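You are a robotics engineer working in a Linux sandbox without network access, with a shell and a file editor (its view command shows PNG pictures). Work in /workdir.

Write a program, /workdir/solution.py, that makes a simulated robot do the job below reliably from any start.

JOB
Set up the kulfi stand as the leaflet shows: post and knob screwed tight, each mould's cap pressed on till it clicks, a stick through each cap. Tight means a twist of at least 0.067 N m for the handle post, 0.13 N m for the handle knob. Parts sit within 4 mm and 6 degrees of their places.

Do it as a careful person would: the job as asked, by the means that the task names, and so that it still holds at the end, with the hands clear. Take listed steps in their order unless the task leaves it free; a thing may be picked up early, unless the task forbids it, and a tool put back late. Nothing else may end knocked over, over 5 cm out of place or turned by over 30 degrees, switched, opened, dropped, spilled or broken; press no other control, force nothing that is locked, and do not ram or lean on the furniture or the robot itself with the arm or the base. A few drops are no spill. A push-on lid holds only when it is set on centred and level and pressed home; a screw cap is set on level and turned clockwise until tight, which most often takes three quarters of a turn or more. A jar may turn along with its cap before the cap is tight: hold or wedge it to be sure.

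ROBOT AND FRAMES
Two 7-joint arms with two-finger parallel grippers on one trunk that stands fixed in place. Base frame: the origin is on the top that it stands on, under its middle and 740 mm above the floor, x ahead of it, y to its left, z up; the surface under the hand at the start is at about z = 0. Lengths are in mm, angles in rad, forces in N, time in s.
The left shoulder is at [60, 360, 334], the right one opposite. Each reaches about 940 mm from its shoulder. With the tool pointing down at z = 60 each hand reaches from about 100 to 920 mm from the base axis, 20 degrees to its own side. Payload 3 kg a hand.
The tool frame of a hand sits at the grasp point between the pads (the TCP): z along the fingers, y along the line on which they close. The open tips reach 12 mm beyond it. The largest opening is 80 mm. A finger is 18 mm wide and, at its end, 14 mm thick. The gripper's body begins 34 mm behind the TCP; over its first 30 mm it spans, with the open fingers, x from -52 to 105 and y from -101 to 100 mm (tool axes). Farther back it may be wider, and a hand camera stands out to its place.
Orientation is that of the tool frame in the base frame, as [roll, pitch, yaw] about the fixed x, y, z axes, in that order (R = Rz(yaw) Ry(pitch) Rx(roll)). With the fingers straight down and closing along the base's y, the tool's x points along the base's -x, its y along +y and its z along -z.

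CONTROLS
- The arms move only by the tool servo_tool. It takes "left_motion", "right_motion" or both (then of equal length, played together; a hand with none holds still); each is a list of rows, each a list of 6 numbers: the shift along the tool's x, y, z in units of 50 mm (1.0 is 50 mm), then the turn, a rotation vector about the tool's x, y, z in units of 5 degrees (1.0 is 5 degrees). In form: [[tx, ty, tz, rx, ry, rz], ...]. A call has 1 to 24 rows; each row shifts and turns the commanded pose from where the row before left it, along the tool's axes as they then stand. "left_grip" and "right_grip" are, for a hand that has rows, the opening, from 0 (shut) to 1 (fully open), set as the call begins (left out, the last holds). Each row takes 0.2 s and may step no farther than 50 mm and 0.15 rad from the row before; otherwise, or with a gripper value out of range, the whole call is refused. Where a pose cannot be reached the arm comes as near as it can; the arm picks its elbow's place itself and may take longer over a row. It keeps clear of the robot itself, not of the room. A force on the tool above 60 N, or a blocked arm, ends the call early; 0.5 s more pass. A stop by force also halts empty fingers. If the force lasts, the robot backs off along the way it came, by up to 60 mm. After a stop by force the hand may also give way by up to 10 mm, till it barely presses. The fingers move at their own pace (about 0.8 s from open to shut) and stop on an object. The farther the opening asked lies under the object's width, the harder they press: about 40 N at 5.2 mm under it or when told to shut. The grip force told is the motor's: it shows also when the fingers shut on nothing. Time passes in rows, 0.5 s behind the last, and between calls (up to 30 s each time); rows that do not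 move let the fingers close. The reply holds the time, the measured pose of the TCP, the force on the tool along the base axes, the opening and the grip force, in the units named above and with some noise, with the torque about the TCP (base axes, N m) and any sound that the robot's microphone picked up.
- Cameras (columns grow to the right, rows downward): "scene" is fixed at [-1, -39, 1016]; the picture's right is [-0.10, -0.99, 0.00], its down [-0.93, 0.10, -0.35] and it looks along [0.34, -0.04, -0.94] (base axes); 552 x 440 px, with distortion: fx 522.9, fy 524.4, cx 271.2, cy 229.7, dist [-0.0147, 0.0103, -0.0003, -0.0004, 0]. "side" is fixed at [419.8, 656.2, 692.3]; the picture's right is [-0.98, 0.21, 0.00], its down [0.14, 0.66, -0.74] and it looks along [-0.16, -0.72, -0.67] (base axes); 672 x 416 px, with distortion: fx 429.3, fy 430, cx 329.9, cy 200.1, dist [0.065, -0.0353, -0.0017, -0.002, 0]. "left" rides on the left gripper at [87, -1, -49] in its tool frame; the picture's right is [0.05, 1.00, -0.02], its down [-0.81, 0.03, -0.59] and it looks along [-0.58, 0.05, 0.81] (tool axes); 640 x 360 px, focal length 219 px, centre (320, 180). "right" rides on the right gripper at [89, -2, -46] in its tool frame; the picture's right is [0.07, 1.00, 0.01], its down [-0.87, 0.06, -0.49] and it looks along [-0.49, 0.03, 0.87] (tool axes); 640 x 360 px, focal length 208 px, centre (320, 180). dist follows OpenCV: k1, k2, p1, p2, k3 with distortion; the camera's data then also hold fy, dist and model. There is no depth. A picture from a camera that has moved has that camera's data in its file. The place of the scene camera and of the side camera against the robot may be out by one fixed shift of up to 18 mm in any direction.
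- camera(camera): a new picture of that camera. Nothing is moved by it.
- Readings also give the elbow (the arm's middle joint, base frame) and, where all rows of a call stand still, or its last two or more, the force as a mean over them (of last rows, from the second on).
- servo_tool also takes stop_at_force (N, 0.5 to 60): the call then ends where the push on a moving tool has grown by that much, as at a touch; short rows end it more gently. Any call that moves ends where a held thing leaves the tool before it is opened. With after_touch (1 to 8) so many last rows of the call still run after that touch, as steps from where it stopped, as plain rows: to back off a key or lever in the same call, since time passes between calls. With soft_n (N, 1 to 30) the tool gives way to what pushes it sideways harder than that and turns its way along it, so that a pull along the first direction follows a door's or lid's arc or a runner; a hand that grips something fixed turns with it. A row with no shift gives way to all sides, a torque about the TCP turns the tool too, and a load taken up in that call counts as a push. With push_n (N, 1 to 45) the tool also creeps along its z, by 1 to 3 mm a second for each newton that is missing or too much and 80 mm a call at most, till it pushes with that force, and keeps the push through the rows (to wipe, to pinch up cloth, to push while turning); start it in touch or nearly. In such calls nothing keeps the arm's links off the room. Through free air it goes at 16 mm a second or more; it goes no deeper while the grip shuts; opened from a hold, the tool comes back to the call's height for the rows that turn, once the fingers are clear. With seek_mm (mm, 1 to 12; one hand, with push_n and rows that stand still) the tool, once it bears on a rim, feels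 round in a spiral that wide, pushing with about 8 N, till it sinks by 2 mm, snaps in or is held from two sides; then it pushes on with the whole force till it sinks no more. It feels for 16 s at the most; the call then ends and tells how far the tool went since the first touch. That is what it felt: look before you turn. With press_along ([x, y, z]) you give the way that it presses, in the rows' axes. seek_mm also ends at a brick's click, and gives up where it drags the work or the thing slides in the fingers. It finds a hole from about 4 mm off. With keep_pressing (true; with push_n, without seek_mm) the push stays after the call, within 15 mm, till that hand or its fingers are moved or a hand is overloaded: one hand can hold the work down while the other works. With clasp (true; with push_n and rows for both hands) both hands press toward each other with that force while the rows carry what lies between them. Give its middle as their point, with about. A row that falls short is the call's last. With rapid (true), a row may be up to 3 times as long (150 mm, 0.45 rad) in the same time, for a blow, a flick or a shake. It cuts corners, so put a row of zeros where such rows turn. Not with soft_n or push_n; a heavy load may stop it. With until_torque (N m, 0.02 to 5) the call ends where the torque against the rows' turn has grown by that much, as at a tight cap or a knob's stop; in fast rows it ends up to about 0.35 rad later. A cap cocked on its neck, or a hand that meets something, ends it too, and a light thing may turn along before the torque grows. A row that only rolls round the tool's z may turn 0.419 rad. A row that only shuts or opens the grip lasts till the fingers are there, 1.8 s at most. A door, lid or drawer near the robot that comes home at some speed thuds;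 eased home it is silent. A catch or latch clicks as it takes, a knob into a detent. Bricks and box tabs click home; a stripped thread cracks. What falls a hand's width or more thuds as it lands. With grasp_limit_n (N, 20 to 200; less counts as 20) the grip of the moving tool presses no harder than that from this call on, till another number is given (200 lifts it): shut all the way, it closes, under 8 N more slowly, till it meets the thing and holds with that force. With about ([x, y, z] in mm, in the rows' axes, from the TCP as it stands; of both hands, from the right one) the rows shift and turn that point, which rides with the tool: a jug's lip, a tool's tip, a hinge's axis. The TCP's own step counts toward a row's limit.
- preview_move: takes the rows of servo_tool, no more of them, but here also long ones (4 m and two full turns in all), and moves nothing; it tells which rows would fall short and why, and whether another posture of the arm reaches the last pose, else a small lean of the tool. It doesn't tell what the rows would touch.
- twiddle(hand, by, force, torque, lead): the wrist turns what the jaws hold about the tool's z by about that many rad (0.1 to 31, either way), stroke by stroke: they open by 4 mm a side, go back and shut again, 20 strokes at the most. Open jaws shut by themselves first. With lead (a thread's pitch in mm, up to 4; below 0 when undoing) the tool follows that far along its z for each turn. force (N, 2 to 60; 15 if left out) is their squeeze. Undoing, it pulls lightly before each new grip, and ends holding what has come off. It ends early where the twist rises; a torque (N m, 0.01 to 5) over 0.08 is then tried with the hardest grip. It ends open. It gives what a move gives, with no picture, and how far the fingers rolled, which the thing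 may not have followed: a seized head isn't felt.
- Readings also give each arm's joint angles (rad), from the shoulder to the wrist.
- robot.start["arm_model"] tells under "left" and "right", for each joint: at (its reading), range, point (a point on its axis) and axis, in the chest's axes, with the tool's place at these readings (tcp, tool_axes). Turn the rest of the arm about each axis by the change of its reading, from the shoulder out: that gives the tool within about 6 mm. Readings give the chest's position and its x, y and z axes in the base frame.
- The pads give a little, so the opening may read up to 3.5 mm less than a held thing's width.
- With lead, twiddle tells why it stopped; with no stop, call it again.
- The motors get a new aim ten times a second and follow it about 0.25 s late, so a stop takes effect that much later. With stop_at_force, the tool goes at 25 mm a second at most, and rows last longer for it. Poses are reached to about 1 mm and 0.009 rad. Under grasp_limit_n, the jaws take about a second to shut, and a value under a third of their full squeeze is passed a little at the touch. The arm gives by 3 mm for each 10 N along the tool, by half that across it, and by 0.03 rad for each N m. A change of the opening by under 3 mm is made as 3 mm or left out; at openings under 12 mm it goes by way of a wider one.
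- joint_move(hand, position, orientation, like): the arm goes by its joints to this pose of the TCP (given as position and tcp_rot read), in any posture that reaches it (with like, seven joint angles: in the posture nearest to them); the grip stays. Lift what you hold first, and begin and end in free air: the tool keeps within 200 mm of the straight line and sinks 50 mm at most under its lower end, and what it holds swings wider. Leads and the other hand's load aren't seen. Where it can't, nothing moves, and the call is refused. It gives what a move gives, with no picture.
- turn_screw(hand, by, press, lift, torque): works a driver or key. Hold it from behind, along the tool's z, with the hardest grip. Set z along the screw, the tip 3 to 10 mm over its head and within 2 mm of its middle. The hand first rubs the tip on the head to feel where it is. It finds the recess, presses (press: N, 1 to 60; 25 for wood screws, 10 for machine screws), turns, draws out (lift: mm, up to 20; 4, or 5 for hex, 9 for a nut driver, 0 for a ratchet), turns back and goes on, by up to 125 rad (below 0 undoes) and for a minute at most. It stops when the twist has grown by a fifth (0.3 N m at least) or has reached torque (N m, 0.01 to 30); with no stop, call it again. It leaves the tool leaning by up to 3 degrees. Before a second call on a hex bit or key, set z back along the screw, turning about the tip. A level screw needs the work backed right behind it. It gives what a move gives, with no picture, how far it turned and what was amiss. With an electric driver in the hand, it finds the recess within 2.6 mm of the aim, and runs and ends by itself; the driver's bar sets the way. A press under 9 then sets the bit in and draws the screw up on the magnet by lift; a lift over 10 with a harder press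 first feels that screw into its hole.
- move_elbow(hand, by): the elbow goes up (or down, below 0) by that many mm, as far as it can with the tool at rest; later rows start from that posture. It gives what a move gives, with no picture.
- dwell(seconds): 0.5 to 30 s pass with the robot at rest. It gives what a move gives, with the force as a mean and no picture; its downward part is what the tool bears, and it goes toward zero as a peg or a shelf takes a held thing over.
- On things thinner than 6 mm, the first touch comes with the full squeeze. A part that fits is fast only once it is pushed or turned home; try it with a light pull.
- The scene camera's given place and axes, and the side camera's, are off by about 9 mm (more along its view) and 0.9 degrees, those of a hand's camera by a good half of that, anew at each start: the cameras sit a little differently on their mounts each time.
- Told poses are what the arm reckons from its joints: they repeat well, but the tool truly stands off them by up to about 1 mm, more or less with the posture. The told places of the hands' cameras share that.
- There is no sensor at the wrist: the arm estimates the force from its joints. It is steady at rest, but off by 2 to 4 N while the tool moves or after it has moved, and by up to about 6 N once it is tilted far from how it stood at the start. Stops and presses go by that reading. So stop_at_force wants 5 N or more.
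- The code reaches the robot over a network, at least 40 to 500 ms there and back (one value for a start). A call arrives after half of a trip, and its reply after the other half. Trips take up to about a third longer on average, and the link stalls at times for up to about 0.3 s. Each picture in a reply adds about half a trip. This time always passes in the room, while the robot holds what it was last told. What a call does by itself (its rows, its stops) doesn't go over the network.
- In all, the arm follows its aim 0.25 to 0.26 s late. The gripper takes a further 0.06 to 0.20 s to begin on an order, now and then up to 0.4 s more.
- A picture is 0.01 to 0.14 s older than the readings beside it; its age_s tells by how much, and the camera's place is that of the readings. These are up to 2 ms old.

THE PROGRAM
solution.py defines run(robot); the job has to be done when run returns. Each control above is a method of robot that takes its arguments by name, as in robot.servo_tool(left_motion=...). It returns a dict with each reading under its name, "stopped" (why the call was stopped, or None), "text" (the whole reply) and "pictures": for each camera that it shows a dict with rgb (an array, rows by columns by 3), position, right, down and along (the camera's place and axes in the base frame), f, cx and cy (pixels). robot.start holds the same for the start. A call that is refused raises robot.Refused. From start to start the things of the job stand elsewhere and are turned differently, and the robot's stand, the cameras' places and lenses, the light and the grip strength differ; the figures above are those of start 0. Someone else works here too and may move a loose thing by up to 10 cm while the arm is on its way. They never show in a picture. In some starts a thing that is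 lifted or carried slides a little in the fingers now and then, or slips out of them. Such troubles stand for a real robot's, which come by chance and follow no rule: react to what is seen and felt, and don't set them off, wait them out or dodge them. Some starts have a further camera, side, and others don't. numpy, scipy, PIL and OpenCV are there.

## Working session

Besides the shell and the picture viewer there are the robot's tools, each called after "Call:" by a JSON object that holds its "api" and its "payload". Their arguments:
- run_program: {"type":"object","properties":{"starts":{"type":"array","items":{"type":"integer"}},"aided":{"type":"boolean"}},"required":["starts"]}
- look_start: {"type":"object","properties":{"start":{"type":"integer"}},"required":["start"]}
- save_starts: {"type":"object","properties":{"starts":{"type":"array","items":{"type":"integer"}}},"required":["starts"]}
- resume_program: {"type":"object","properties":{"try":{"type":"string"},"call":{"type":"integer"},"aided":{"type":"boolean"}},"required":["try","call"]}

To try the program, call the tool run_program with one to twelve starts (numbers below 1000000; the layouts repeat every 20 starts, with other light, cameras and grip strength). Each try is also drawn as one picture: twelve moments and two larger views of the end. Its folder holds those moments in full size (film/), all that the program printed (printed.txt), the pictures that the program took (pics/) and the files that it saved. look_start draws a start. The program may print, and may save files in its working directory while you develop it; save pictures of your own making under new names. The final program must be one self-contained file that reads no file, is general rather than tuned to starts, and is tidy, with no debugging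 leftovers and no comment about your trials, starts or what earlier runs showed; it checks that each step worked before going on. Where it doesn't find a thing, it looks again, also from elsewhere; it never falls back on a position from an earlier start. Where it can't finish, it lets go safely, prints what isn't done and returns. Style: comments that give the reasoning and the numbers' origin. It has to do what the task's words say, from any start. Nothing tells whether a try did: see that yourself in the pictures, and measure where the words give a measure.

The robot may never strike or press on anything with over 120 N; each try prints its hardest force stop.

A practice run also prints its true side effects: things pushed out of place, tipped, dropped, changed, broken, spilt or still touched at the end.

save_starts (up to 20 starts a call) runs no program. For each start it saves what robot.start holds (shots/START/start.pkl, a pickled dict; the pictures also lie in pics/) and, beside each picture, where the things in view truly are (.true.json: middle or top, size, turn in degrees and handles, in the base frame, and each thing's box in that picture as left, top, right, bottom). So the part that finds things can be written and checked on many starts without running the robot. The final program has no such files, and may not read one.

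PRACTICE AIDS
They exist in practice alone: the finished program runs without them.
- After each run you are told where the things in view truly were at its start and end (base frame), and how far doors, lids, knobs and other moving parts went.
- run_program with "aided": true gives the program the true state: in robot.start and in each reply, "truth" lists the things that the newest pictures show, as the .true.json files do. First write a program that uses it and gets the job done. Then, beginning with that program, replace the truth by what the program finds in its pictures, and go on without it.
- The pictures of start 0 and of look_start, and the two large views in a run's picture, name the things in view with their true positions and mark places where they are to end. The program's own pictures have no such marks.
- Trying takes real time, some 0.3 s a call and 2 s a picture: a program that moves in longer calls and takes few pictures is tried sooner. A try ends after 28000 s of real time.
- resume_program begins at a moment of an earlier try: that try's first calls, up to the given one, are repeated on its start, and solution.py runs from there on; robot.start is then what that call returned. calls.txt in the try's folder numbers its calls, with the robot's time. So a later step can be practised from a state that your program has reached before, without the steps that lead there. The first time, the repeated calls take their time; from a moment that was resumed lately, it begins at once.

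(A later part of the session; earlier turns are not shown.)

```bash
cd /workdir/dev && ls && cat build && cat p1_motion.py
```

```text
base0.py
base1.py
base2.py
bexp
build
calls.py
caps.pkl
crop.py
data.py
fake.py
hook.py
hooks.txt
kin0.py
layouts.pkl
lg
mont.py
old
old2
old3
old4
ortho0.py
p1_motion.py
p2_vision.py
p3_job.py
ref.pkl
replay.py
room0.py
stat.py
survey0.py
tr
tw.py
#!/bin/bash
# build [final]
cd /workdir/dev; cat p1_motion.py p2_vision.py p3_job.py > /tmp/w/lib.py
if [ "$1" = final ]; then cp /tmp/w/lib.py ../solution.py; else
{ cat /tmp/w/lib.py; echo; echo "_HOOKS = r'''"; cat hooks.txt; echo "'''"; cat hook.py; } > ../solution.py; fi
python3 -m py_compile ../solution.py && (python3 -m pyflakes /tmp/w/lib.py 2>/dev/null; wc -l /tmp/w/lib.py)
rm -rf ../__pycache__
"""Sets up the kulfi stand: post, knob, six moulds, six caps, six sticks.

Lengths are in mm, angles in rad. A hand's pose is [x, y, z, yaw, lean]: the jaws always close
along a level line, and the wrist leans by `lean` toward the heading `yaw`, away from its camera.
Every part is round and upright, so it may be set down with any yaw, but with the lean it was
taken with.
"""
from collections import namedtuple

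import cv2
import numpy as np
from scipy.optimize import least_squares
from scipy.spatial.distance import cdist
from scipy.spatial.transform import Rotation

UP = np.array([0.0, 0.0, 1.0])
CHANCE = np.random.default_rng(0)
TOUCH = 7              # N; the force reading wanders by up to 4 N on the move
WRIST = slice(-5, -3)  # the wrist's two among the balls that cover an arm
HAND = slice(-7, -1)   # all from the forearm's end on, but for the camera
# The camera mast at the robot's middle, as [x, y, radius, top]: its foot, its plate, its pole's low end.
MAST = [[0, 0, 51, 60], *([x, 0, 33, 115] for x in range(-90, 51, 20)), [-8, 0, 24, 150], [-22, 0, 24, 220]]


class Trouble(Exception):
    """A step did not go as planned; it may be tried again."""


class NoWay(Trouble):
    """A move was ruled out before it began."""


def unit(angle):
    """Level unit vector(s) with this heading."""
    angle = np.asarray(angle, float)
    return np.stack([np.cos(angle), np.sin(angle), np.zeros_like(angle)], -1)


def heading(vector):
    return np.arctan2(vector[..., 1], vector[..., 0])


def span(vector):
    """Length of a vector's level part."""
    return np.hypot(vector[..., 0], vector[..., 1])


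def wrap(angle, period=2 * np.pi):
    return (angle + period / 2) % period - period / 2


def tool_axes(pose):
    """The tool's x, y and z axes as columns, for one pose or many."""
    ahead, lean = unit(pose[..., 3]), pose[..., 4:5]
    x = np.sin(lean) * UP - np.cos(lean) * ahead
    z = -np.cos(lean) * UP - np.sin(lean) * ahead
    return np.stack([x, np.cross(z, x), z], -1)


def shifted(pose, shift=0.0, up=0.0, turn=0.0):
    pose = np.array(pose, float)
    pose[..., :3] += shift + up * UP
    pose[..., 3] += turn
    return pose


def cheapest_first(options):
    return sorted(options, key=lambda option: option[0])


def line(start, end, step=40.0, turn=0.13):
    """Poses from start (left out) to end; a row may go 50 mm and 0.15 rad at most."""
    way = end - start
    rows = int(max(np.linalg.norm(way[:3]) / step, np.linalg.norm(way[3:]) / turn)) + 1
    return start + way * np.arange(1, rows + 1)[:, None] / rows


def corner_gap(side, above):
    """Distance from a thing, given how far beside it and how far over its top; below 0 inside it."""
    return np.where(np.minimum(side, above) > 0, np.hypot(side, above), np.maximum(side, above))


def gap_to_columns(points, columns):
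    """Distance of points (..., 3) from the nearest upright cylinder [x, y, radius, top]."""
    columns = np.asarray(columns, float)
    return corner_gap(span(points[..., None, :2] - columns[:, :2]) - columns[:, 2],
                      points[..., None, 2] - columns[:, 3]).min(-1)


def gap_to_mast(points):
    """Its pole leans back by 1 in 4."""
    return np.minimum(gap_to_columns(points, MAST), np.hypot(points[..., 0] + (points[..., 2] - 100) / 4, points[..., 1]) - 25)


def hand_rods(opening):
    """The hand's underside as rods along its y: [x, z, inner |y|, outer |y|], 2.5 apart.
    The outlines were measured in pictures that one hand took of the other."""
    half = opening / 2
    outlines = [(half, half + 14, [(-9, -6), (-9, 12), (9, 12), (9, -6)]),                   # fingertips
                (half, half + 19, [(-10, -20), (-10, -6), (10, -6), (10, -20)]),
                (half, half + 28, [(-11, -34), (-11, -20), (11, -20), (11, -34)]),
                (0, 103, [(-31, -110), (-19, -34), (19, -34), (31, -110)]),                  # body
                (0, 95, [(-35, -150), (-35, -110), (35, -110), (35, -150)]),                 # wrist
                (0, 28, [(-44, -150), (-44, -110), (44, -110), (44, -150)]),
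                (0, 18, [(-54, -84), (-54, -45), (-22, -45)]),                               # box on its back
                (0, 7, [(27, -90), (78, -68)]),                                              # camera's bracket
                (0, 16, [(71, -65), (98, -48), (112, -71), (88, -88)])]                      # camera
    return np.array([[*point, inner, outer] for inner, outer, corners in outlines for a, b in zip(corners, corners[1:])
                     for point in np.linspace(a, b, int(span(np.subtract(a, b)) / 2.5) + 2)])


def clearance(poses, opening, columns):
    """The least gap between the hand and the columns, for each pose."""
    (x, z, inner, outer), columns = hand_rods(opening).T[:, :, None], np.array(columns, float)
    gaps = []
    for pose in poses:
        near = columns[span(columns - pose[:4]) - columns[:, 2] < 170]
        offset, (cos, sin, _) = near[:, :2] - pose[:2], unit(pose[4])
        ahead, aside = offset @ unit(pose[3])[:2], np.abs(offset @ unit(pose[3] + np.pi / 2)[:2])
        side = np.hypot(ahead + x * cos + z * sin, aside - np.clip(aside, inner, outer)) - near[:, 2]
        gaps.append(corner_gap(side, pose[2] + x * sin - z * cos - near[:, 3]).min(initial=99))
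    return np.array(gaps)


def keeps_clear(way, opening, columns):
    """Whether the hand stays 5 from things, or nearly as far as it is at the way's end."""
    gaps = clearance(np.concatenate([line(a, b, 8 if b[2] < a[2] - 1 else 48) for a, b in zip(way, way[1:])]), opening, columns)
    return gaps.min() >= min(5, gaps[-1] - 1)


class Room:
    """Where the arms' links may not go. The robot keeps clear of itself, but not of the room.

    The kit lies in the corner of a counter. Measured from the stand, along the counter's edges,
    the back wall is 380 ahead, and the side wall 625 to the right with a window in it. The
    leaflet leans toward the back wall at 50 degrees, from 200 ahead, left of the stand.
    """
    # Boxes as (lowest corner, highest corner) in [ahead, left, up].
    BOXES = np.array([[[380, -3e3, -3e3], [3e3, 3e3, 3e3]],      # back wall
                      [[85, -3e3, 770], [3e3, 3e3, 3e3]],        # shelf on it
                      [[240, -3e3, 675], [3e3, 3e3, 3e3]],       # room for the shelf's brackets
                      [[-3e3, -3e3, -3e3], [3e3, -625, 3e3]],    # side wall
                      [[-3e3, -3e3, 410], [-270, -595, 3e3]],    # window frame
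                      [[-3e3, -3e3, 410], [-255, -555, 500]]])   # window sill

    def __init__(self):
        self.origin, self.axes = np.zeros(3), np.eye(3)

    def anchor(self, origin, yaw):
        self.origin, self.axes = origin.copy(), np.stack([unit(yaw), unit(yaw + np.pi / 2), UP], 1)

    def place(self, ahead, left):
        return self.origin + self.axes @ [ahead, left, 0]

    def gap(self, points):
        local = (points - self.origin) @ self.axes
        outside = np.maximum(self.BOXES[:, 0] - local[..., None, :], local[..., None, :] - self.BOXES[:, 1])
        to_box = np.linalg.norm(np.maximum(outside, 0), axis=-1) + np.minimum(outside.max(-1), 0)
        to_leaflet = np.maximum((local - [200, 0, 0]) @ [-0.77, 0, 0.64], -50 - local[..., 1])
        return np.min([gap_to_mast(points), to_box.min(-1), to_leaflet], 0)


class Arm:
    """One arm: its readings, a model of its joints, and moves that are checked before they run."""

    def __init__(self, robot, name, room):
        self.robot, self.name, self.room = robot, name, room
        self.side = 1 if name == "left" else -1
        model, chest = robot.start["arm_model"][name], np.array(robot.start["chest position"])
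        self.at, self.limits = np.array(model["at"]), np.array(model["range"])
        self.joint_axes = np.array(model["axis"])
        self.joint_points = np.array(model["point"] + [model["tcp"]]) + chest
        self.model_tool = np.array(model["tool_axes"]).T
        self.base = self.joint_points[0] * [1, 1, 0]
        self.forearm_sense = np.sign(self.joint_axes[4] @ (self.joint_points[5] - self.joint_points[3]))
        self.mount, self.held, self.other, self.cornered, self.heard = np.zeros(6), None, None, False, ""
        self.read(robot.start)
        self.source = self.pose

    def read(self, reply):
        def get(key):
            return np.array(reply[f"{self.name}_{key}"], float)
        self.joints, self.opening = get("joint angles"), float(get("opening"))
        self.position = get("position")
        self.axes = Rotation.from_euler("xyz", get("tcp_rot")).as_matrix()
        self.push = reply.get(f"{self.name}_mean force", get("ft_force"))[2]
        self.twist, self.squeeze = get("torque")[2], float(get("finger_force"))
        self.heard += str(reply.get("heard", ""))
        yaw, lean = heading(self.axes[:, 1]) - np.pi / 2, np.arctan2(self.axes[2, 0], -self.axes[2, 2])
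        self.pose = self.on_lap(np.array([*self.position, yaw, lean]), self.joints)
        self.aim, self.aim_axes = self.pose, self.axes

    def on_lap(self, pose, joints):
        """The hand turns by more than a full circle; its joints tell on which lap the yaw is."""
        off = pose[..., 3] - self.bearing(pose) - self.side * (joints[..., 4] + joints[..., 6])
        return shifted(pose, turn=wrap(off) - off)

    def bearing(self, point):
        return heading(point[..., :3] - self.base)

    # ---- the model -------------------------------------------------------------------------

    def forward(self, joints):
        """Joint axes, joint points with the TCP last, and tool axes, for rows of joint angles."""
        turn = np.tile(np.eye(3), (len(joints), 1, 1))
        axes, points = [], [np.tile(self.joint_points[0], (len(joints), 1))]
        for axis, link, angle in zip(self.joint_axes, np.diff(self.joint_points, axis=0), (joints - self.at).T):
            axes.append(turn @ axis)
            turn = turn @ Rotation.from_rotvec(angle[:, None] * axis).as_matrix()
            points.append(points[-1] + turn @ link)
        return np.stack(axes, 1), np.stack(points, 1), turn @ self.model_tool

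    def solve(self, joints, poses, free=1.0):
        """Least joint motion that reaches the poses, which is how the robot itself moves."""
        goal = tool_axes(poses)
        for _ in range(14):
            axes, points, tool = self.forward(joints)
            error = np.c_[(poses[:, :3] - points[:, 7]) / 1000,
                          Rotation.from_matrix(goal @ tool.swapaxes(1, 2)).as_rotvec()]
            reached = np.abs(error).max(1) < 1e-3
            if reached.all():
                break
            slope = np.concatenate([np.cross(axes, points[:, 7:] - points[:, :7]) / 1000, axes], 2) * free
            step = (slope @ np.linalg.solve(slope.swapaxes(1, 2) @ slope + 1e-4 * np.eye(6), error[..., None]))[..., 0]
            joints = joints + step / np.maximum(1, np.abs(step).max(1, keepdims=True) / 0.4)
        return joints, reached

    def seed(self, poses, roll):
        bearing, seed = self.bearing(poses), np.tile([0, 0, 0, 2.2, 0, 0.9, 0], (len(poses), 1))
        seed[:, 0], seed[:, 4], seed[:, 6] = -self.side * bearing, roll, self.side * (poses[:, 3] - bearing) - roll
        return seed

    def upright(self, poses):
        """Joint angles with the elbow straight up (third joint at zero), and about how many mm the
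        hand could stray before they would no longer do; below 0 they don't."""
        joints, reached = self.solve(self.seed(poses, 0), poses, (np.arange(7) != 2)[:, None])
        # A joint at its end makes the robot throw the elbow about, and so does a forearm that rolls
        # far under a nearly stretched wrist. The last joint also has to make up for the elbow's creep.
        roll = 1 + 2 * np.clip(joints[:, 5] - 0.6, 0, 0.3) - np.abs(joints[:, 4])
        slack = np.min([300 * self.to_limit(joints, [0.085] * 6 + [0.25]), self.room_gap(joints) - 15, 60 * roll], 0)
        return joints, np.where(reached, slack, -500)

    def rolled(self, poses, roll):
        """The same with the forearm rolled by that angle. The hand sits 88 beside the forearm's
        axis, so it can then come down much nearer to the arm's base."""
        joints = self.seed(poses, roll) + [0, 0.4, 0, 0.5, 0, -0.9, 0]
        for _ in range(2):
            joints, reached = self.solve(joints, poses, (np.arange(7) != 4)[:, None])
        joints[:, 6] = self.limits[6].mean() + wrap(joints[:, 6] - self.limits[6].mean())
        return joints, np.where(reached, self.slack(joints), -500)

    def slack(self, joints):
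        middles, radii = self.balls(joints)
        to_shoulder = gap_to_columns(middles[:, WRIST], [[*self.base[:2], 72, 420]]) - radii[WRIST]
        return np.min([300 * self.to_limit(joints, 0.085), self.room_gap(joints) - 8, to_shoulder.min(1) - 15], 0)

    def balls(self, joints):
        """Middles and radii of balls that cover upper arm, shoulder, elbow, forearm (which passes the
        wrist on its right), wrist, hand and camera."""
        axes, points, tool = self.forward(joints)
        balls = [(points[:, 1] + share * (points[:, 2] - points[:, 1]), 58) for share in (0.35, 0.6, 0.85)]
        balls += [(points[:, joint] + out * axes[:, joint], 56) for joint, out in ((1, -78), (1, 78), (3, -58), (3, 58))]
        balls += [(points[:, 5] - back * axes[:, 4] * self.forearm_sense - right * axes[:, 5], radius)
                  for back, right, radius in ((340, 0, 60), (230, 0, 60), (120, 70, 45), (0, 76, 56), (0, 0, 56))]
        balls += [(points[:, 7] + tool @ middle, radius) for *middle, radius in
                  ([0, 0, -240, 50], [0, 0, -135, 45], [0, 72, -65, 35], [0, -72, -65, 35], [90, 0, -68, 25])]
        return np.stack([middle for middle, _ in balls], 1), np.array([radius for _, radius in balls])

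    def room_gap(self, joints):
        middles, radii = self.balls(joints)
        to_shoulder = np.linalg.norm(middles - self.other.joint_points[1], axis=-1) - 120
        to_base = gap_to_columns(middles, [[*self.other.base[:2], 85, 334]])
        return (np.min([self.room.gap(middles), to_shoulder, to_base], 0) - radii).min(1)

    def gap_to_other(self, joints):
        (middles, radii), (others, _) = self.balls(joints), self.other.balls(self.other.joints[None])
< truncated lines 316-328 >
...np.minimum(joints - self.limits[:, 0], self.limits[:, 1] - joints) - margins).min(1)

    def eased(self, poses):
        """The poses, each moved from or toward the arm's base as far as joints and room require."""
        offsets = np.arange(-140, 260, 10)
        tries = shifted(np.repeat(poses[:, None], len(offsets), 1), unit(self.bearing(poses))[:, None] * offsets[:, None])
        slack = self.upright(tries.reshape(-1, 5))[1].reshape(tries.shape[:2])
        # Higher up, the hand also has to stay off its own shoulder.
        slack = np.minimum(slack, span(tries[..., :3] - self.base) - np.minimum(60 + tries[..., 2], 220))
        return tries[np.arange(len(poses)), np.argmin(np.abs(offsets) - 5 * np.minimum(slack, 0), 1)]

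    def hover(self, pose, lift):
        """A pose over this one; near an arm's base it also has to draw back the way the wrist leans."""
        back = np.copysign(0.4 * lift, pose[4]) * unit(pose[3])
        poses = shifted(np.tile(pose, (4, 1)), np.arange(4)[:, None] * back, up=lift)
        slacks = [self.upright(poses)[1] + 3, *(span(poses[:, :3] - arm.base) - 155 for arm in (self, self.other))]
        return poses[np.argmax(np.clip(slacks, -40, 0).sum(0))]

    def follow(self, joints, poses):
        """These joint angles and those at each of the poses; None if one is out of reach."""
        postures = [joints]
        for pose in poses:
            ahead, reached = self.solve(postures[-1][None], pose[None])
            if not reached[0] or self.to_limit(ahead)[0] < 0:
                return None
            postures.append(ahead[0])
        return np.array(postures)

    def can_follow(self, poses, most_roll=np.pi):
        postures = self.follow(self.joints, poses)
        if postures is None:
            return False
        gaps, rolls = self.room_gap(postures), np.abs(postures[:, 4])
        return gaps.min() >= min(0, gaps[0] - 3) and rolls.max() <= max(most_roll, rolls[0] + 0.6)

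    def free_space(self, joints, columns, opening):
        """A test of postures for a way that starts with these joint angles: the hand keeps 8 from
        things and gains height as it goes, and the arms stay 30 apart; or no less so than at the start."""
        hand = np.array([[x, side * y, z] for x, z, inner, outer in hand_rods(opening)[::5] for side in (-1, 1)
                         for y in np.linspace(inner, outer, int(outer - inner) // 20 + 2)])
        if self.held:
            hand = np.r_[hand, (self.held.at(circle(self.held.kind.width / 2, 0, 8)[0]) - self.position) @ self.axes]
        origin = self.forward(joints[None])[1][0, 7]

        def margins(postures):
            _, points, tool = self.forward(postures)
            corners = points[:, 7:] + hand @ tool.swapaxes(1, 2)
            return np.stack([gap_to_columns(corners, columns).min(1) - 8, self.slack(postures), self.gap_to_other(postures) - 30,
                             corners[..., 2].min(1) - 40 - np.minimum(0.4 * span(points[:, 7] - origin), 110)], 1)

        least = np.minimum(margins(joints[None]) - 2, 0)
        return lambda postures: (margins(postures) > least).all(1)

    def retreat(self, joints, pose, is_free):
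        """Poses that lead from a tight place to where the arm has room to swing, and its joint angles
        there. Of many chance steps, the few that gain most room and height are followed further."""
        ways, postures = np.array([[pose, pose]]), joints[None]
        for _ in range(40):
            lack = self.crowding(postures) + np.maximum(190 - ways[:, -1, 2], 0)
            best = np.resize(np.argsort(lack - 0.3 * np.minimum(self.slack(postures), 30))[:8], 64)
            ways, postures = ways[best], postures[best]
            steps = 0.5 * (ways[:, -1] - ways[:, -2]) + CHANCE.uniform(-1, 1, (64, 5)) * [10, 10, 10, 0.05, 0.05]
            ahead, good = self.solve(postures, ways[:, -1] + steps)
            good &= is_free(ahead) & (np.abs(ahead - postures).max(1) < 0.15)
            if not lack[best[0]] or not good.any():
                break
            ways, postures = np.concatenate([ways, ways[:, -1:] + steps[:, None]], 1)[good], ahead[good]
        return ways[0, 1:], postures[0]

    def way_out(self, joints, is_free, height):
        """A way in joint angles from any posture to an upright one in the open ahead, and its last
        pose; or None. It is found by growing a tree of short, clear steps toward random aims."""
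        poses = np.array([[*(self.base + reach * unit(bearing) + (height + 20) * UP), bearing + turn, lean]
                          for reach in (330, 450) for bearing in self.side * np.array([-0.9, -0.45, 0])
                          for turn in np.arange(-3, 3.1, 0.75) for lean in (0, 0.5)])
        goals, slack = self.upright(poses)
        most = self.crowding(joints[None])[0] + 10
        good = (slack > 5) & (self.crowding(goals) < most)
        poses, goals = poses[good], goals[good]

        def clear(starts, ends):
            ways = np.linspace(starts, ends, int(np.abs(ends - starts).max() / 0.05) + 2)[1:]
            postures = ways.reshape(-1, 7)
            return (is_free(postures) & (self.crowding(postures) < most)).reshape(len(ways), -1).all(0)

        tree, parents = joints[None], [0]
        for _ in range(70 * good.any()):
            aims = goals[CHANCE.integers(len(goals), size=32)]
            aims[8:] += (joints - aims[8:]) * CHANCE.random((24, 1)) + CHANCE.normal(0, 0.6, (24, 7))
            near = cdist(aims, tree).argmin(1)
            steps = aims - tree[near]
            steps /= np.maximum(np.linalg.norm(steps, axis=1) / CHANCE.uniform(0.05, 0.4, 32), 1)[:, None]
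            good = clear(tree[near], tree[near] + steps)
            tree, parents = np.r_[tree, (tree[near] + steps)[good]], parents + list(near[good])
            distances = cdist(tree, goals)
            node, goal = np.unravel_index(distances.argmin(), distances.shape)
            if clear(tree[node], goals[goal]):
                way = [goals[goal]]
                while node:
                    if not clear(way[0], tree[parents[node]]):
                        way.insert(0, tree[node])
                    node = parents[node]
                return np.array([joints, *way]), poses[goal]
        return None

    # ---- moves -----------------------------------------------------------------------------

    def rows(self, poses):
        """A row at the present aim stands still, even where a swing has left the jaws aslant."""
        rows, position, axes = [], self.aim[:3], self.aim_axes
        for pose in poses:
            goal = self.aim_axes if (pose == self.aim).all() else tool_axes(pose)
            turn = Rotation.from_matrix(axes.T @ goal).as_rotvec()
            rows.append(np.r_[axes.T @ (pose[:3] - position) / 50, np.degrees(turn) / 5].round(6).tolist())
            position, axes = pose[:3], goal
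        return rows

    def may_follow(self, poses, most_roll=1.75):
        """Whether the way suits the model, without the forearm flipping over, and the robot too,
        which knows its distance from itself."""
        return self.can_follow(poses, most_roll) and not self.objection(poses)

    def objection(self, poses):
        """What the robot has against the way; empty if nothing."""
        poses = poses[np.unique(np.linspace(0, len(poses) - 1, 24).round().astype(int))]
        try:
            reply = self.robot.preview_move(**{f"{self.name}_motion": self.rows(poses)})
        except self.robot.Refused as refusal:
            return str(refusal)
        return reply["text"] if any("fall short" in key for key in reply) else ""

    def play(self, poses, opening=None, pressing=False, **options):
        """Runs the poses; True if a stop that was asked for ended them.

        Rows count from the robot's aim. In free air that is the measured pose; while the hand
        is `pressing`, the aim lies beyond it, and the arm's give makes the force.
        """
        if (poses != self.aim).any() and not self.can_follow(poses):
            raise NoWay(f"the {self.name} arm has no safe way there")
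        if opening is not None:
            options[f"{self.name}_grip"] = float(np.clip(opening / 80, 0, 1))
        for first in range(0, len(poses), 24):
            chunk = poses[first:first + 24]
            reply = self.robot.servo_tool(**{f"{self.name}_motion": self.rows(chunk)}, **options)
            self.read(reply)
            if any("out of reach" in key for key in reply):
                raise Trouble(f"the {self.name} arm fell short")
            if reply["stopped"]:
                if "stop_at_force" in options or "until_torque" in options:
                    return True
                raise Trouble(reply["stopped"])
            if pressing:
                self.aim, self.aim_axes = chunk[-1], tool_axes(chunk[-1])
        return False

    def move(self, pose, step=40.0, turn=0.13, rest=0, **options):
        return self.play(np.array([*line(self.aim, pose, step, turn)] + [pose] * rest), **options)

    def settle(self, pose, **options):
        """Moves there, then takes out what the joints' friction has left of the way."""
        self.move(pose, rest=1, **options)
        for _ in range(2):
            if span(self.pose - pose) > 0.4 or np.abs(self.axes - tool_axes(pose)).max() > 0.006:
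                self.move(pose, rest=1)

    def grip(self, opening, **options):
        self.play(self.aim[None], opening, **options)

    def feel(self, poses):
        """Goes down through the poses; True if it bears on something first. Friction shifts the
        force reading where a joint turns back, so a stop only counts if the hand gets no farther."""
        height = np.inf
        while len(poses) and self.play(poses, stop_at_force=TOUCH):
            if self.pose[2] > height - 1:
                return True
            height = self.pose[2]
            poses = poses[poses[:, 2] < height - 1]
        return False

    def relax(self):
        """Takes back any push, and reads the gripper anew."""
        self.move(self.pose, 4, rest=2)

    def joint_move(self, position, axes, joints):
        turn = Rotation.from_matrix(axes).as_euler("xyz")
        try:
            self.read(reply := self.robot.joint_move(hand=self.name, position=position.tolist(),
                                                     orientation=turn.tolist(), like=joints.tolist()))
        except self.robot.Refused:
            return False
        if reply["stopped"]:
            raise Trouble(reply["stopped"])
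        return np.abs(np.diff(self.balls(np.array([self.joints, joints]))[0][:, 5:], axis=0)).max() < 40

    def swing(self, way):
        """Follows a way in joint angles, in steps so short that the robot takes no detour."""
        steps = np.concatenate([np.linspace(a, b, int(np.abs(b - a).max() / 0.3) + 2)[1:] for a, b in zip(way, way[1:])])
        _, points, tool = self.forward(steps)
        self.cornered = True
        return all(self.joint_move(*step) for step in zip(points[:, 7], tool, steps))

    def straighten(self):
        """The elbow creeps sideways from move to move; this puts it back up, the hand at rest."""
        joints, slack = self.upright(self.pose[None])
        if np.abs(self.joints - joints).max() > 0.15 and slack[0] > -3 and not self.twisted():
            self.joint_move(self.position, self.axes, joints[0])

    def twisted(self):
        """Whether forearm or elbow are far from where the upright posture has them."""
        joints, slack = self.upright(self.pose[None])
        return abs(self.joints[4] - joints[0, 4]) > 1 or abs(np.sin(self.joints[1]) * np.sin(self.joints[2])) > 0.65 \
            or slack[0] < -25 and np.abs(self.joints - joints).max() > 0.4

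    def break_out(self, columns, height):
        """Brings a cornered or twisted arm back to where the plain routes work."""
        if self.cornered or self.twisted():
            poses = line(self.pose, self.hover(self.pose, 30), 10)
            if keeps_clear(np.r_[poses[::-1], [self.pose]], self.opening, columns) and self.may_follow(poses):
                self.play(poses)
            for _ in range(6):
                poses = self.retreat(self.joints, self.pose, self.free_space(self.joints, columns, self.opening))[0]
                if len(poses) > 1 and self.may_follow(poses, np.pi):
                    self.play(poses)
                found = self.way_out(self.joints, self.free_space(self.joints, columns, self.opening), height)
                if found and self.swing(found[0]):
                    self.cornered = False
                    return

    def route(self, start, end, height):
        """Up to `height`, round the arm's base on an arc, and down to the end."""
        def polar(pose):
            return np.array([span(pose[:3] - self.base), self.bearing(pose), max(pose[2], height), *pose[3:]])
        a, b = polar(start), polar(end)
        length = np.linalg.norm((b - a)[:3] * [1, max(a[0], b[0], 350), 1])
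        arc = np.linspace(a, b, int(max(length / 38, np.linalg.norm((b - a)[3:]) / 0.125)) + 2)
        arc[:, :3] = self.base + arc[:, :1] * unit(arc[:, 1]) + arc[:, 2:3] * UP
        corners = [start, *self.eased(np.r_[line(start, arc[0]), arc[1:], line(arc[-1], end)][:-1]), end]
        return np.concatenate([line(p, q, 48, 0.14) for p, q in zip(corners, corners[1:])])

    def ways_to(self, pose, height):
        """The plain route there, then one on which the wrist first turns in the open, ahead of the robot."""
        yield self.route(self.pose, pose, height)
        bearing = -0.6 * self.side
        via = np.array([*(self.base + 420 * unit(bearing) + height * UP), pose[3] - self.bearing(pose) + bearing, pose[4]])
        via = self.eased(via[None])[0]
        yield np.r_[self.route(self.pose, via, height), self.route(via, pose, height)]

    def rise(self, height):
        if self.pose[2] < height - 2:
            self.play(self.route(self.pose, self.eased(shifted(self.pose, up=height - self.pose[2])[None])[0], height))
        self.straighten()

    def travel(self, pose, height, opening=None):
        """The fingers open or shut only once the hand is above everything."""
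        if abs(self.joints[2]) > 0.2 or opening is not None and abs(opening - self.opening) > 2:
            self.rise(height)
        for way in self.ways_to(pose, height):
            if self.may_follow(way):
                return self.play(np.r_[way, [pose]], opening)
        raise NoWay(f"the {self.name} arm can't get there")

    def view(self):
        """A new picture from this hand, with the fingers blanked out."""
        view = View(self.robot.camera(camera=self.name)["pictures"][self.name], self.mount)
        for side in (-1, 1):
            finger = [[x, side * (self.opening / 2 + y), z] for x in (-12, 12)
                      for y, z in ((1, 14), (17, 14), (1, -36), (32, -36))]
            view.hide(self.position + finger @ self.axes.T)
        return view
```

```bash
cd /workdir/dev && cat p2_vision.py
```

```text
# ---- seeing --------------------------------------------------------------------------------

# The kit at its middle size; all parts share one scale, which is measured on the stand.
# A part is seen by the outline of a cylinder (`radius`, from `low` to `high` over its foot).
# `tint` weighs red, green and blue so that this outline's inside is the brighter side, against
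# the dark boards as well as the pale counter. `least` is the likeness that clutter stays under.
Kind = namedtuple("Kind", "name height width radius low high tint least")
STAND = Kind("stand", 56, 179, 89.5, 6.5, 6.5, None, 0.19)            # mirror-like: any edge counts
POST = Kind("post", 86, 16, 8, 75, 75, (-0.3, 0, 1), 0.45)            # the bright shoulder round its stud
KNOB = Kind("knob", 25, 31, 15.4, 12, 22, (-2, 0, 1.4), 0.42)         # the black head
MOULD = Kind("mould", 85, 42, 19.4, 85, 85, (-0.6, -0.3, -0.1), 0.4)  # the dark mouth in its bright rim
CAP = Kind("cap", 18, 48, 23.8, 0, 11.5, (-2, 2.2, 0), 0.42)          # the green skirt
STICK = Kind("stick", 130, 6, 3, 0, 130, (1.2, 1.8, -2.2), 0.36)      # pale wood
STICK_END = STICK._replace(low=92, tint=(2, 0, -1.8), least=0.25)     # what shows of it over a cap
SOCKETS = [Kind("socket", 22, 2 * radius + 10, radius, 22, 22, (-1, -0.5, 0), 0.6)
           for radius in (14.5, 8.5, 3.7)]                            # dark holes of the boards' empty holders
SEATS = 61.3 * unit(np.arange(6) * np.pi / 3)                         # the stand's six rings


class Part:
    """A thing of the kit. `place` holds the middle of its foot and a small turn (a rotation vector),
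    in the axes of its holder: the stand, a hand, or with none the robot's base."""

    def __init__(self, kind, foot, scale, holder=None):
        self.kind, self.scale, self.holder = kind, scale, holder
        self.place, self.rest_axes = np.array([*foot, 0, 0, 0], float), np.eye(3)
        self.likeness = 0.0

    @property
    def position(self):
        if self.holder is None:
            return self.place[:3].copy()
        return self.holder.position + self.holder.axes @ self.place[:3]

    @property
    def axes(self):
        own = Rotation.from_rotvec(self.place[3:]).as_matrix() @ self.rest_axes
        return own if self.holder is None else self.holder.axes @ own

    @property
    def width(self):
        return self.scale[0] * self.kind.width

    def at(self, local):
        return self.position + self.scale * local @ self.axes.T

    def held_by(self, holder):
        origin, axes = (holder.position, holder.axes) if holder else (0, np.eye(3))
        part = Part(self.kind, (self.position - origin) @ axes, self.scale, holder)
        part.rest_axes = axes.T @ self.axes
        return part

    def columns(self):
        """Upright cylinders that cover the part; the thin one is a stud, boss or stick."""
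        wide = self.at(UP * (self.kind.high if self.kind is CAP else self.kind.height))
        thin = self.at(UP * self.kind.height)
        return [[*wide[:2], self.width / 2, wide[2]], [*thin[:2], min(self.width / 2, 7), thin[2]]]


def circle(radius, height, count):
    outward = unit(np.arange(count) * 2 * np.pi / count)
    return radius * outward + height * UP, np.cross(UP, outward)


def outline(kind, eye, count):
    """Points and anticlockwise tangents of what is seen from `eye` (..., 3), in the part's axes."""
    if kind is STAND:
        # The base's rim, the hub, and for each seat its ring's two edges and its collar.
        circles = [circle(kind.radius, kind.high, 4 * count), circle(9, 55, count // 3)]
        circles += [(seat + points, tangents) for seat in SEATS for points, tangents in
                    (circle(radius, height, count // 3) for radius, height in ((21.1, 52.3), (17.9, 52.3), (15.9, 11.5)))]
        return [np.concatenate(column) for column in zip(*circles)]
    # The wall shows within this angle of the eye's side; there the outline is the lower circle.
    facing = np.arccos(kind.radius / np.maximum(span(eye), kind.radius))[..., None]
    angle = wrap((np.arange(count) + 0.5) * 2 * np.pi / count) + 0 * facing
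    height = np.where(np.abs(angle) < facing, kind.low, kind.high)
    upward = np.zeros(count)
    if kind in (STICK, STICK_END):
        # Most points go on its two sides, above the tube that it may stand in.
        ends = np.abs(np.sin((np.arange(count) + 0.5) * 2 * np.pi / count)) < 0.25
        upward = np.where(ends, 0, (-1) ** np.arange(count))
        angle = np.where(ends, angle, upward * facing)
        height = np.where(ends, height, kind.high - 0.72 * (kind.high - kind.low) * np.cumsum(~ends) / np.sum(~ends))
    outward = unit(heading(eye)[..., None] + angle)
    tangents = np.where(upward[:, None] == 0, np.cross(UP, outward), upward[:, None] * UP)
    return kind.radius * outward + height[..., None] * UP, tangents


class View:
    """A picture and its camera. `mount` corrects the camera's told place: a shift and a turn in
    its own axes, shared by all pictures of that camera."""

    def __init__(self, picture, mount):
        self.mount, self.told_position = mount, np.array(picture["position"], float)
        self.told_axes = np.array([picture[key] for key in ("right", "down", "along")], float).T
        self.focal, self.centre = picture["f"], np.array([picture["cx"], picture["cy"]]) - 0.5
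        # The offset keeps the grain of dark places from counting as contrast.
        self.colours = picture["rgb"].astype(np.float32) + 15

    @property
    def eye(self):
        return self.told_position + self.told_axes @ self.mount[:3]

    def pixels(self, points):
        local = (points - self.eye) @ (self.told_axes @ Rotation.from_rotvec(self.mount[3:]).as_matrix())
        return self.centre + self.focal * local[..., :2] / np.maximum(local[..., 2:], 1)

    def hide(self, corners):
        """Blanks out a convex thing that is in the way."""
        hull = cv2.convexHull(self.pixels(corners).clip(-5e3, 5e3).astype(np.int32))
        cv2.fillConvexPoly(self.colours, hull, (np.nan,) * 3)

    def colour(self, pixels):
        """Colours at these pixels; NaN where they are hidden or outside the picture."""
        flat = pixels.reshape(len(pixels), -1, 2).clip(-9, 5e3).astype(np.float32)
        colours = cv2.remap(self.colours, flat, None, cv2.INTER_LINEAR, borderValue=(np.nan,) * 3)
        return colours.reshape(*pixels.shape[:-1], 3)

    def edge(self, points, tangents):
        """The outline's pixels and its outward normals in the picture."""
        pixels = self.pixels(points)
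        along = self.pixels(points + tangents) - pixels
        return pixels, along[..., ::-1] * [-1, 1] / (span(along)[..., None] + 1e-9)


def contrast(kind, inside, outside):
    change = 2 * (inside - outside) / (inside + outside)
    return np.abs(change).sum(-1) if kind.tint is None else change @ np.float32(kind.tint)


def likeness(views, part, feet, slack=2.5, count=12):
    """How much each of many places looks like the part, from about 0 (nothing) to 1.

    Colours are compared `slack` mm to each side of the outline. A straight edge scores nothing,
    since its far side counts against it, and a printed picture doesn't keep its place when it is
    seen from elsewhere.
    """
    total, seen = np.zeros(len(feet)), np.zeros(len(feet))
    for view in views:
        middle = feet + part.scale * (part.kind.low + part.kind.high) / 2 * UP
        shown = np.flatnonzero((np.abs(view.pixels(middle) - view.centre) < view.centre + 20).all(1))
        for some in np.array_split(shown, len(shown) // 4000 + 1) if len(shown) else []:
            points, tangents = outline(part.kind, (view.eye - feet[some]) @ part.axes / part.scale, count)
            pixels, normals = view.edge(feet[some, None] + part.at(points) - part.position, tangents @ part.axes.T)
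            reach = np.maximum(1, slack * view.focal / np.linalg.norm(view.eye - middle[some], axis=1))
            step = normals * reach[:, None, None]
            votes = np.tanh(2.5 * contrast(part.kind, view.colour(pixels - step), view.colour(pixels + step)))
            if part.kind.tint is None:
                # Clutter changes along the outline as much as across it.
                step = step[..., ::-1] * [1, -1]
                votes -= np.tanh(2.5 * contrast(part.kind, view.colour(pixels - step), view.colour(pixels + step)))
            total[some] += np.nansum(votes, 1) / votes.shape[1]
            seen[some] += np.isfinite(votes).mean(1)
    return total / np.maximum(seen, 0.7 * min(len(views), 3))


Match = namedtuple("Match", "view part points normals offsets weights")


def match(view, part, reach):
    """Looks across the part's outline, `reach` pixels each way, for the edges of the picture."""
    points, tangents = outline(part.kind, (view.eye - part.position) @ part.axes / part.scale, 48)
    pixels, normals = view.edge(part.at(points), tangents @ part.axes.T)
    steps = np.arange(-reach - 1.5, reach + 1.6, 0.5)
    across = pixels[:, None] + steps[:, None] * normals[:, None]
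    profile = np.mean([view.colour(across + side * normals[:, None, ::-1] * [1, -1]) for side in (-1, 0, 1)], 0)
    # One mean for the whole profile, so that a blurred edge isn't drawn to its dark side.
    change = (profile[:, :-4] - profile[:, 4:]) / profile.mean(1, keepdims=True)
    strength = np.nan_to_num(contrast(part.kind, 1 + change / 2, 1 - change / 2))
    steps = steps[2:-2]
    peak = (strength * np.exp(-0.5 * (steps / reach) ** 2))[:, 1:-1]
    peak = 1 + np.argmax(peak * (strength[:, 1:-1] >= np.maximum(strength[:, :-2], strength[:, 2:])), 1)
    before, best, after = (strength[np.arange(len(peak)), peak + k] for k in (-1, 0, 1))
    good = (best > 0.1) & (best >= np.maximum(before, after))
    shift = steps[peak] + 0.25 * (after - before) / np.maximum(2 * best - before - after, 1e-6)
    offsets = (pixels * normals).sum(1) + shift
    return Match(view, part, points[good], normals[good], offsets[good], np.tanh(3 * best[good]))


def misfit(found):
    """Pixels by which the edges lie outside the outline."""
    return found.offsets - (found.view.pixels(found.part.at(found.points)) * found.normals).sum(1)


def adjust(matches, free, tolerance=0.5):
    """Fits arrays in place to the edges. `free` lists (array, what it was thought to be, spread)."""
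    prior = np.concatenate([before for _, before, _ in free])
    spread = np.concatenate([np.broadcast_to(each, len(array)) for array, _, each in free])
    loose = spread > 0

    def residuals(change):
        values = prior.copy()
        values[loose] += change * spread[loose]
        for array, _, _ in free:
            array[:], values = values[:len(array)], values[len(array):]
        errors = []
        for found in matches:
            error = misfit(found)
            if found.part.kind is not STAND and len(error):
                # Blur and glare swell an outline by up to half a pixel; that tells nothing of its distance.
                error = error - 0.5 * np.tanh(2 * error.mean()) * (1 - span(found.normals.mean(0))) ** 2
            errors.append(np.arcsinh(error / tolerance) * found.weights)
        # Neighbouring edge points err together, so each counts for less than a whole measurement.
        return np.concatenate([change, 0.5 * np.concatenate(errors)])

    start = (np.concatenate([array for array, _, _ in free]) - prior)[loose] / spread[loose]
    residuals(least_squares(residuals, start, method="lm", xtol=1e-4, ftol=1e-4).x)


def fit(views, parts, free, reaches=(5, 3, 2)):
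    """Draws the parts' outlines onto the edges, by changing the (array, spread) pairs in `free`."""
    free = [(array, array.copy(), spread) for array, spread in free]
    for reach in reaches:
        matches = [match(view, part, reach) for view in views for part in parts]
        adjust([found for found in matches if len(found.points) > 12] or matches, free)


def in_sight(views, part):
    """In how many of the pictures the part's outline would show; a half-hidden one counts half."""
    points = part.at(outline(part.kind, UP, 24)[0])
    return sum(np.isfinite(view.colour(view.pixels(points))).mean() for view in views)


def grid(middle, reach, step, heights=(0,)):
    steps = np.arange(-(reach // step), reach // step + 1) * step
    points = np.stack(np.meshgrid(steps, steps, heights), -1).reshape(-1, 3)
    return middle + points[span(points) <= reach]


def align(views, stand, marks, feet, yaws, slack=2.5):
    """Puts the stand where its marks look best, of all these places and turns. Over 1 is convincing."""
    scores = []
    for yaw in yaws:
        stand.place[5] = yaw
        scores.append(np.mean([likeness(views, mark, feet + mark.position - stand.position, slack) / mark.kind.least
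                               for mark in marks], 0))
    yaw, foot = np.unravel_index(np.argmax(scores), np.shape(scores))
    stand.place[:3], stand.place[5] = feet[foot], yaws[yaw]
    return np.max(scores)


def find_empty_stand(view, feet, yaws, scales, slack):
    stands = [Part(STAND, feet[0], np.array([scale], float)) for scale in scales]
    for stand in stands:
        stand.likeness = align([view], stand, [stand], feet, yaws, slack) * STAND.least
    return max(stands, key=lambda stand: stand.likeness)


def spot(views, kind, scale, feet):
    """Parts of this kind, at those of the places that look like one."""
    scores = likeness(views, Part(kind, feet[0], scale), feet)
    found = []
    while len(found) < 9 and scores.max() > 0.7 * kind.least:
        part = Part(kind, feet[scores.argmax()], scale)
        scores[span(feet - part.position) < max(14, 0.8 * kind.width)] = -1
        refine(views, part)
        found.append(part)
    return [part for part in found if part.likeness > kind.least]


def refine(views, part, spread=3.0):
    # Only a cap is flat enough to rest aslant, on the edge of a board.
    tilt = 0.08 if part.kind is CAP and part.holder is None else 0
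    # A stick's round ends show too faintly to give its height.
    fit(views, [part], [(part.place, [spread, spread, spread * (part.kind is not STICK), tilt, tilt, 0])], (4, 2))
    part.likeness = likeness(views, part, part.position[None], 1.5, 24)[0]


def counter_heading(views):
    """The way that most level edges run (walls, leaflet, boards), within 45 degrees of straight ahead."""
    yaws, votes = np.radians(np.arange(-45, 45)), 0
    for view in views:
        grey = np.sqrt(np.nan_to_num(view.colours).mean(2))
        grey = cv2.normalize(grey, None, 0, 255, cv2.NORM_MINMAX, cv2.CV_8U)
        ends = cv2.createLineSegmentDetector().detect(grey)[0].reshape(-1, 2, 2)
        rays = np.dstack([(ends - view.centre) / view.focal, np.ones((len(ends), 2))]) @ view.told_axes.T
        level = rays / -rays[..., 2:]
        off = wrap(heading(level[:, 1] - level[:, 0]) - yaws[:, None], np.pi / 2)
        votes += np.exp(-(off / 0.04) ** 2) @ span(ends[:, 1] - ends[:, 0]) ** 1.5
    return yaws[np.argmax(votes)]
```

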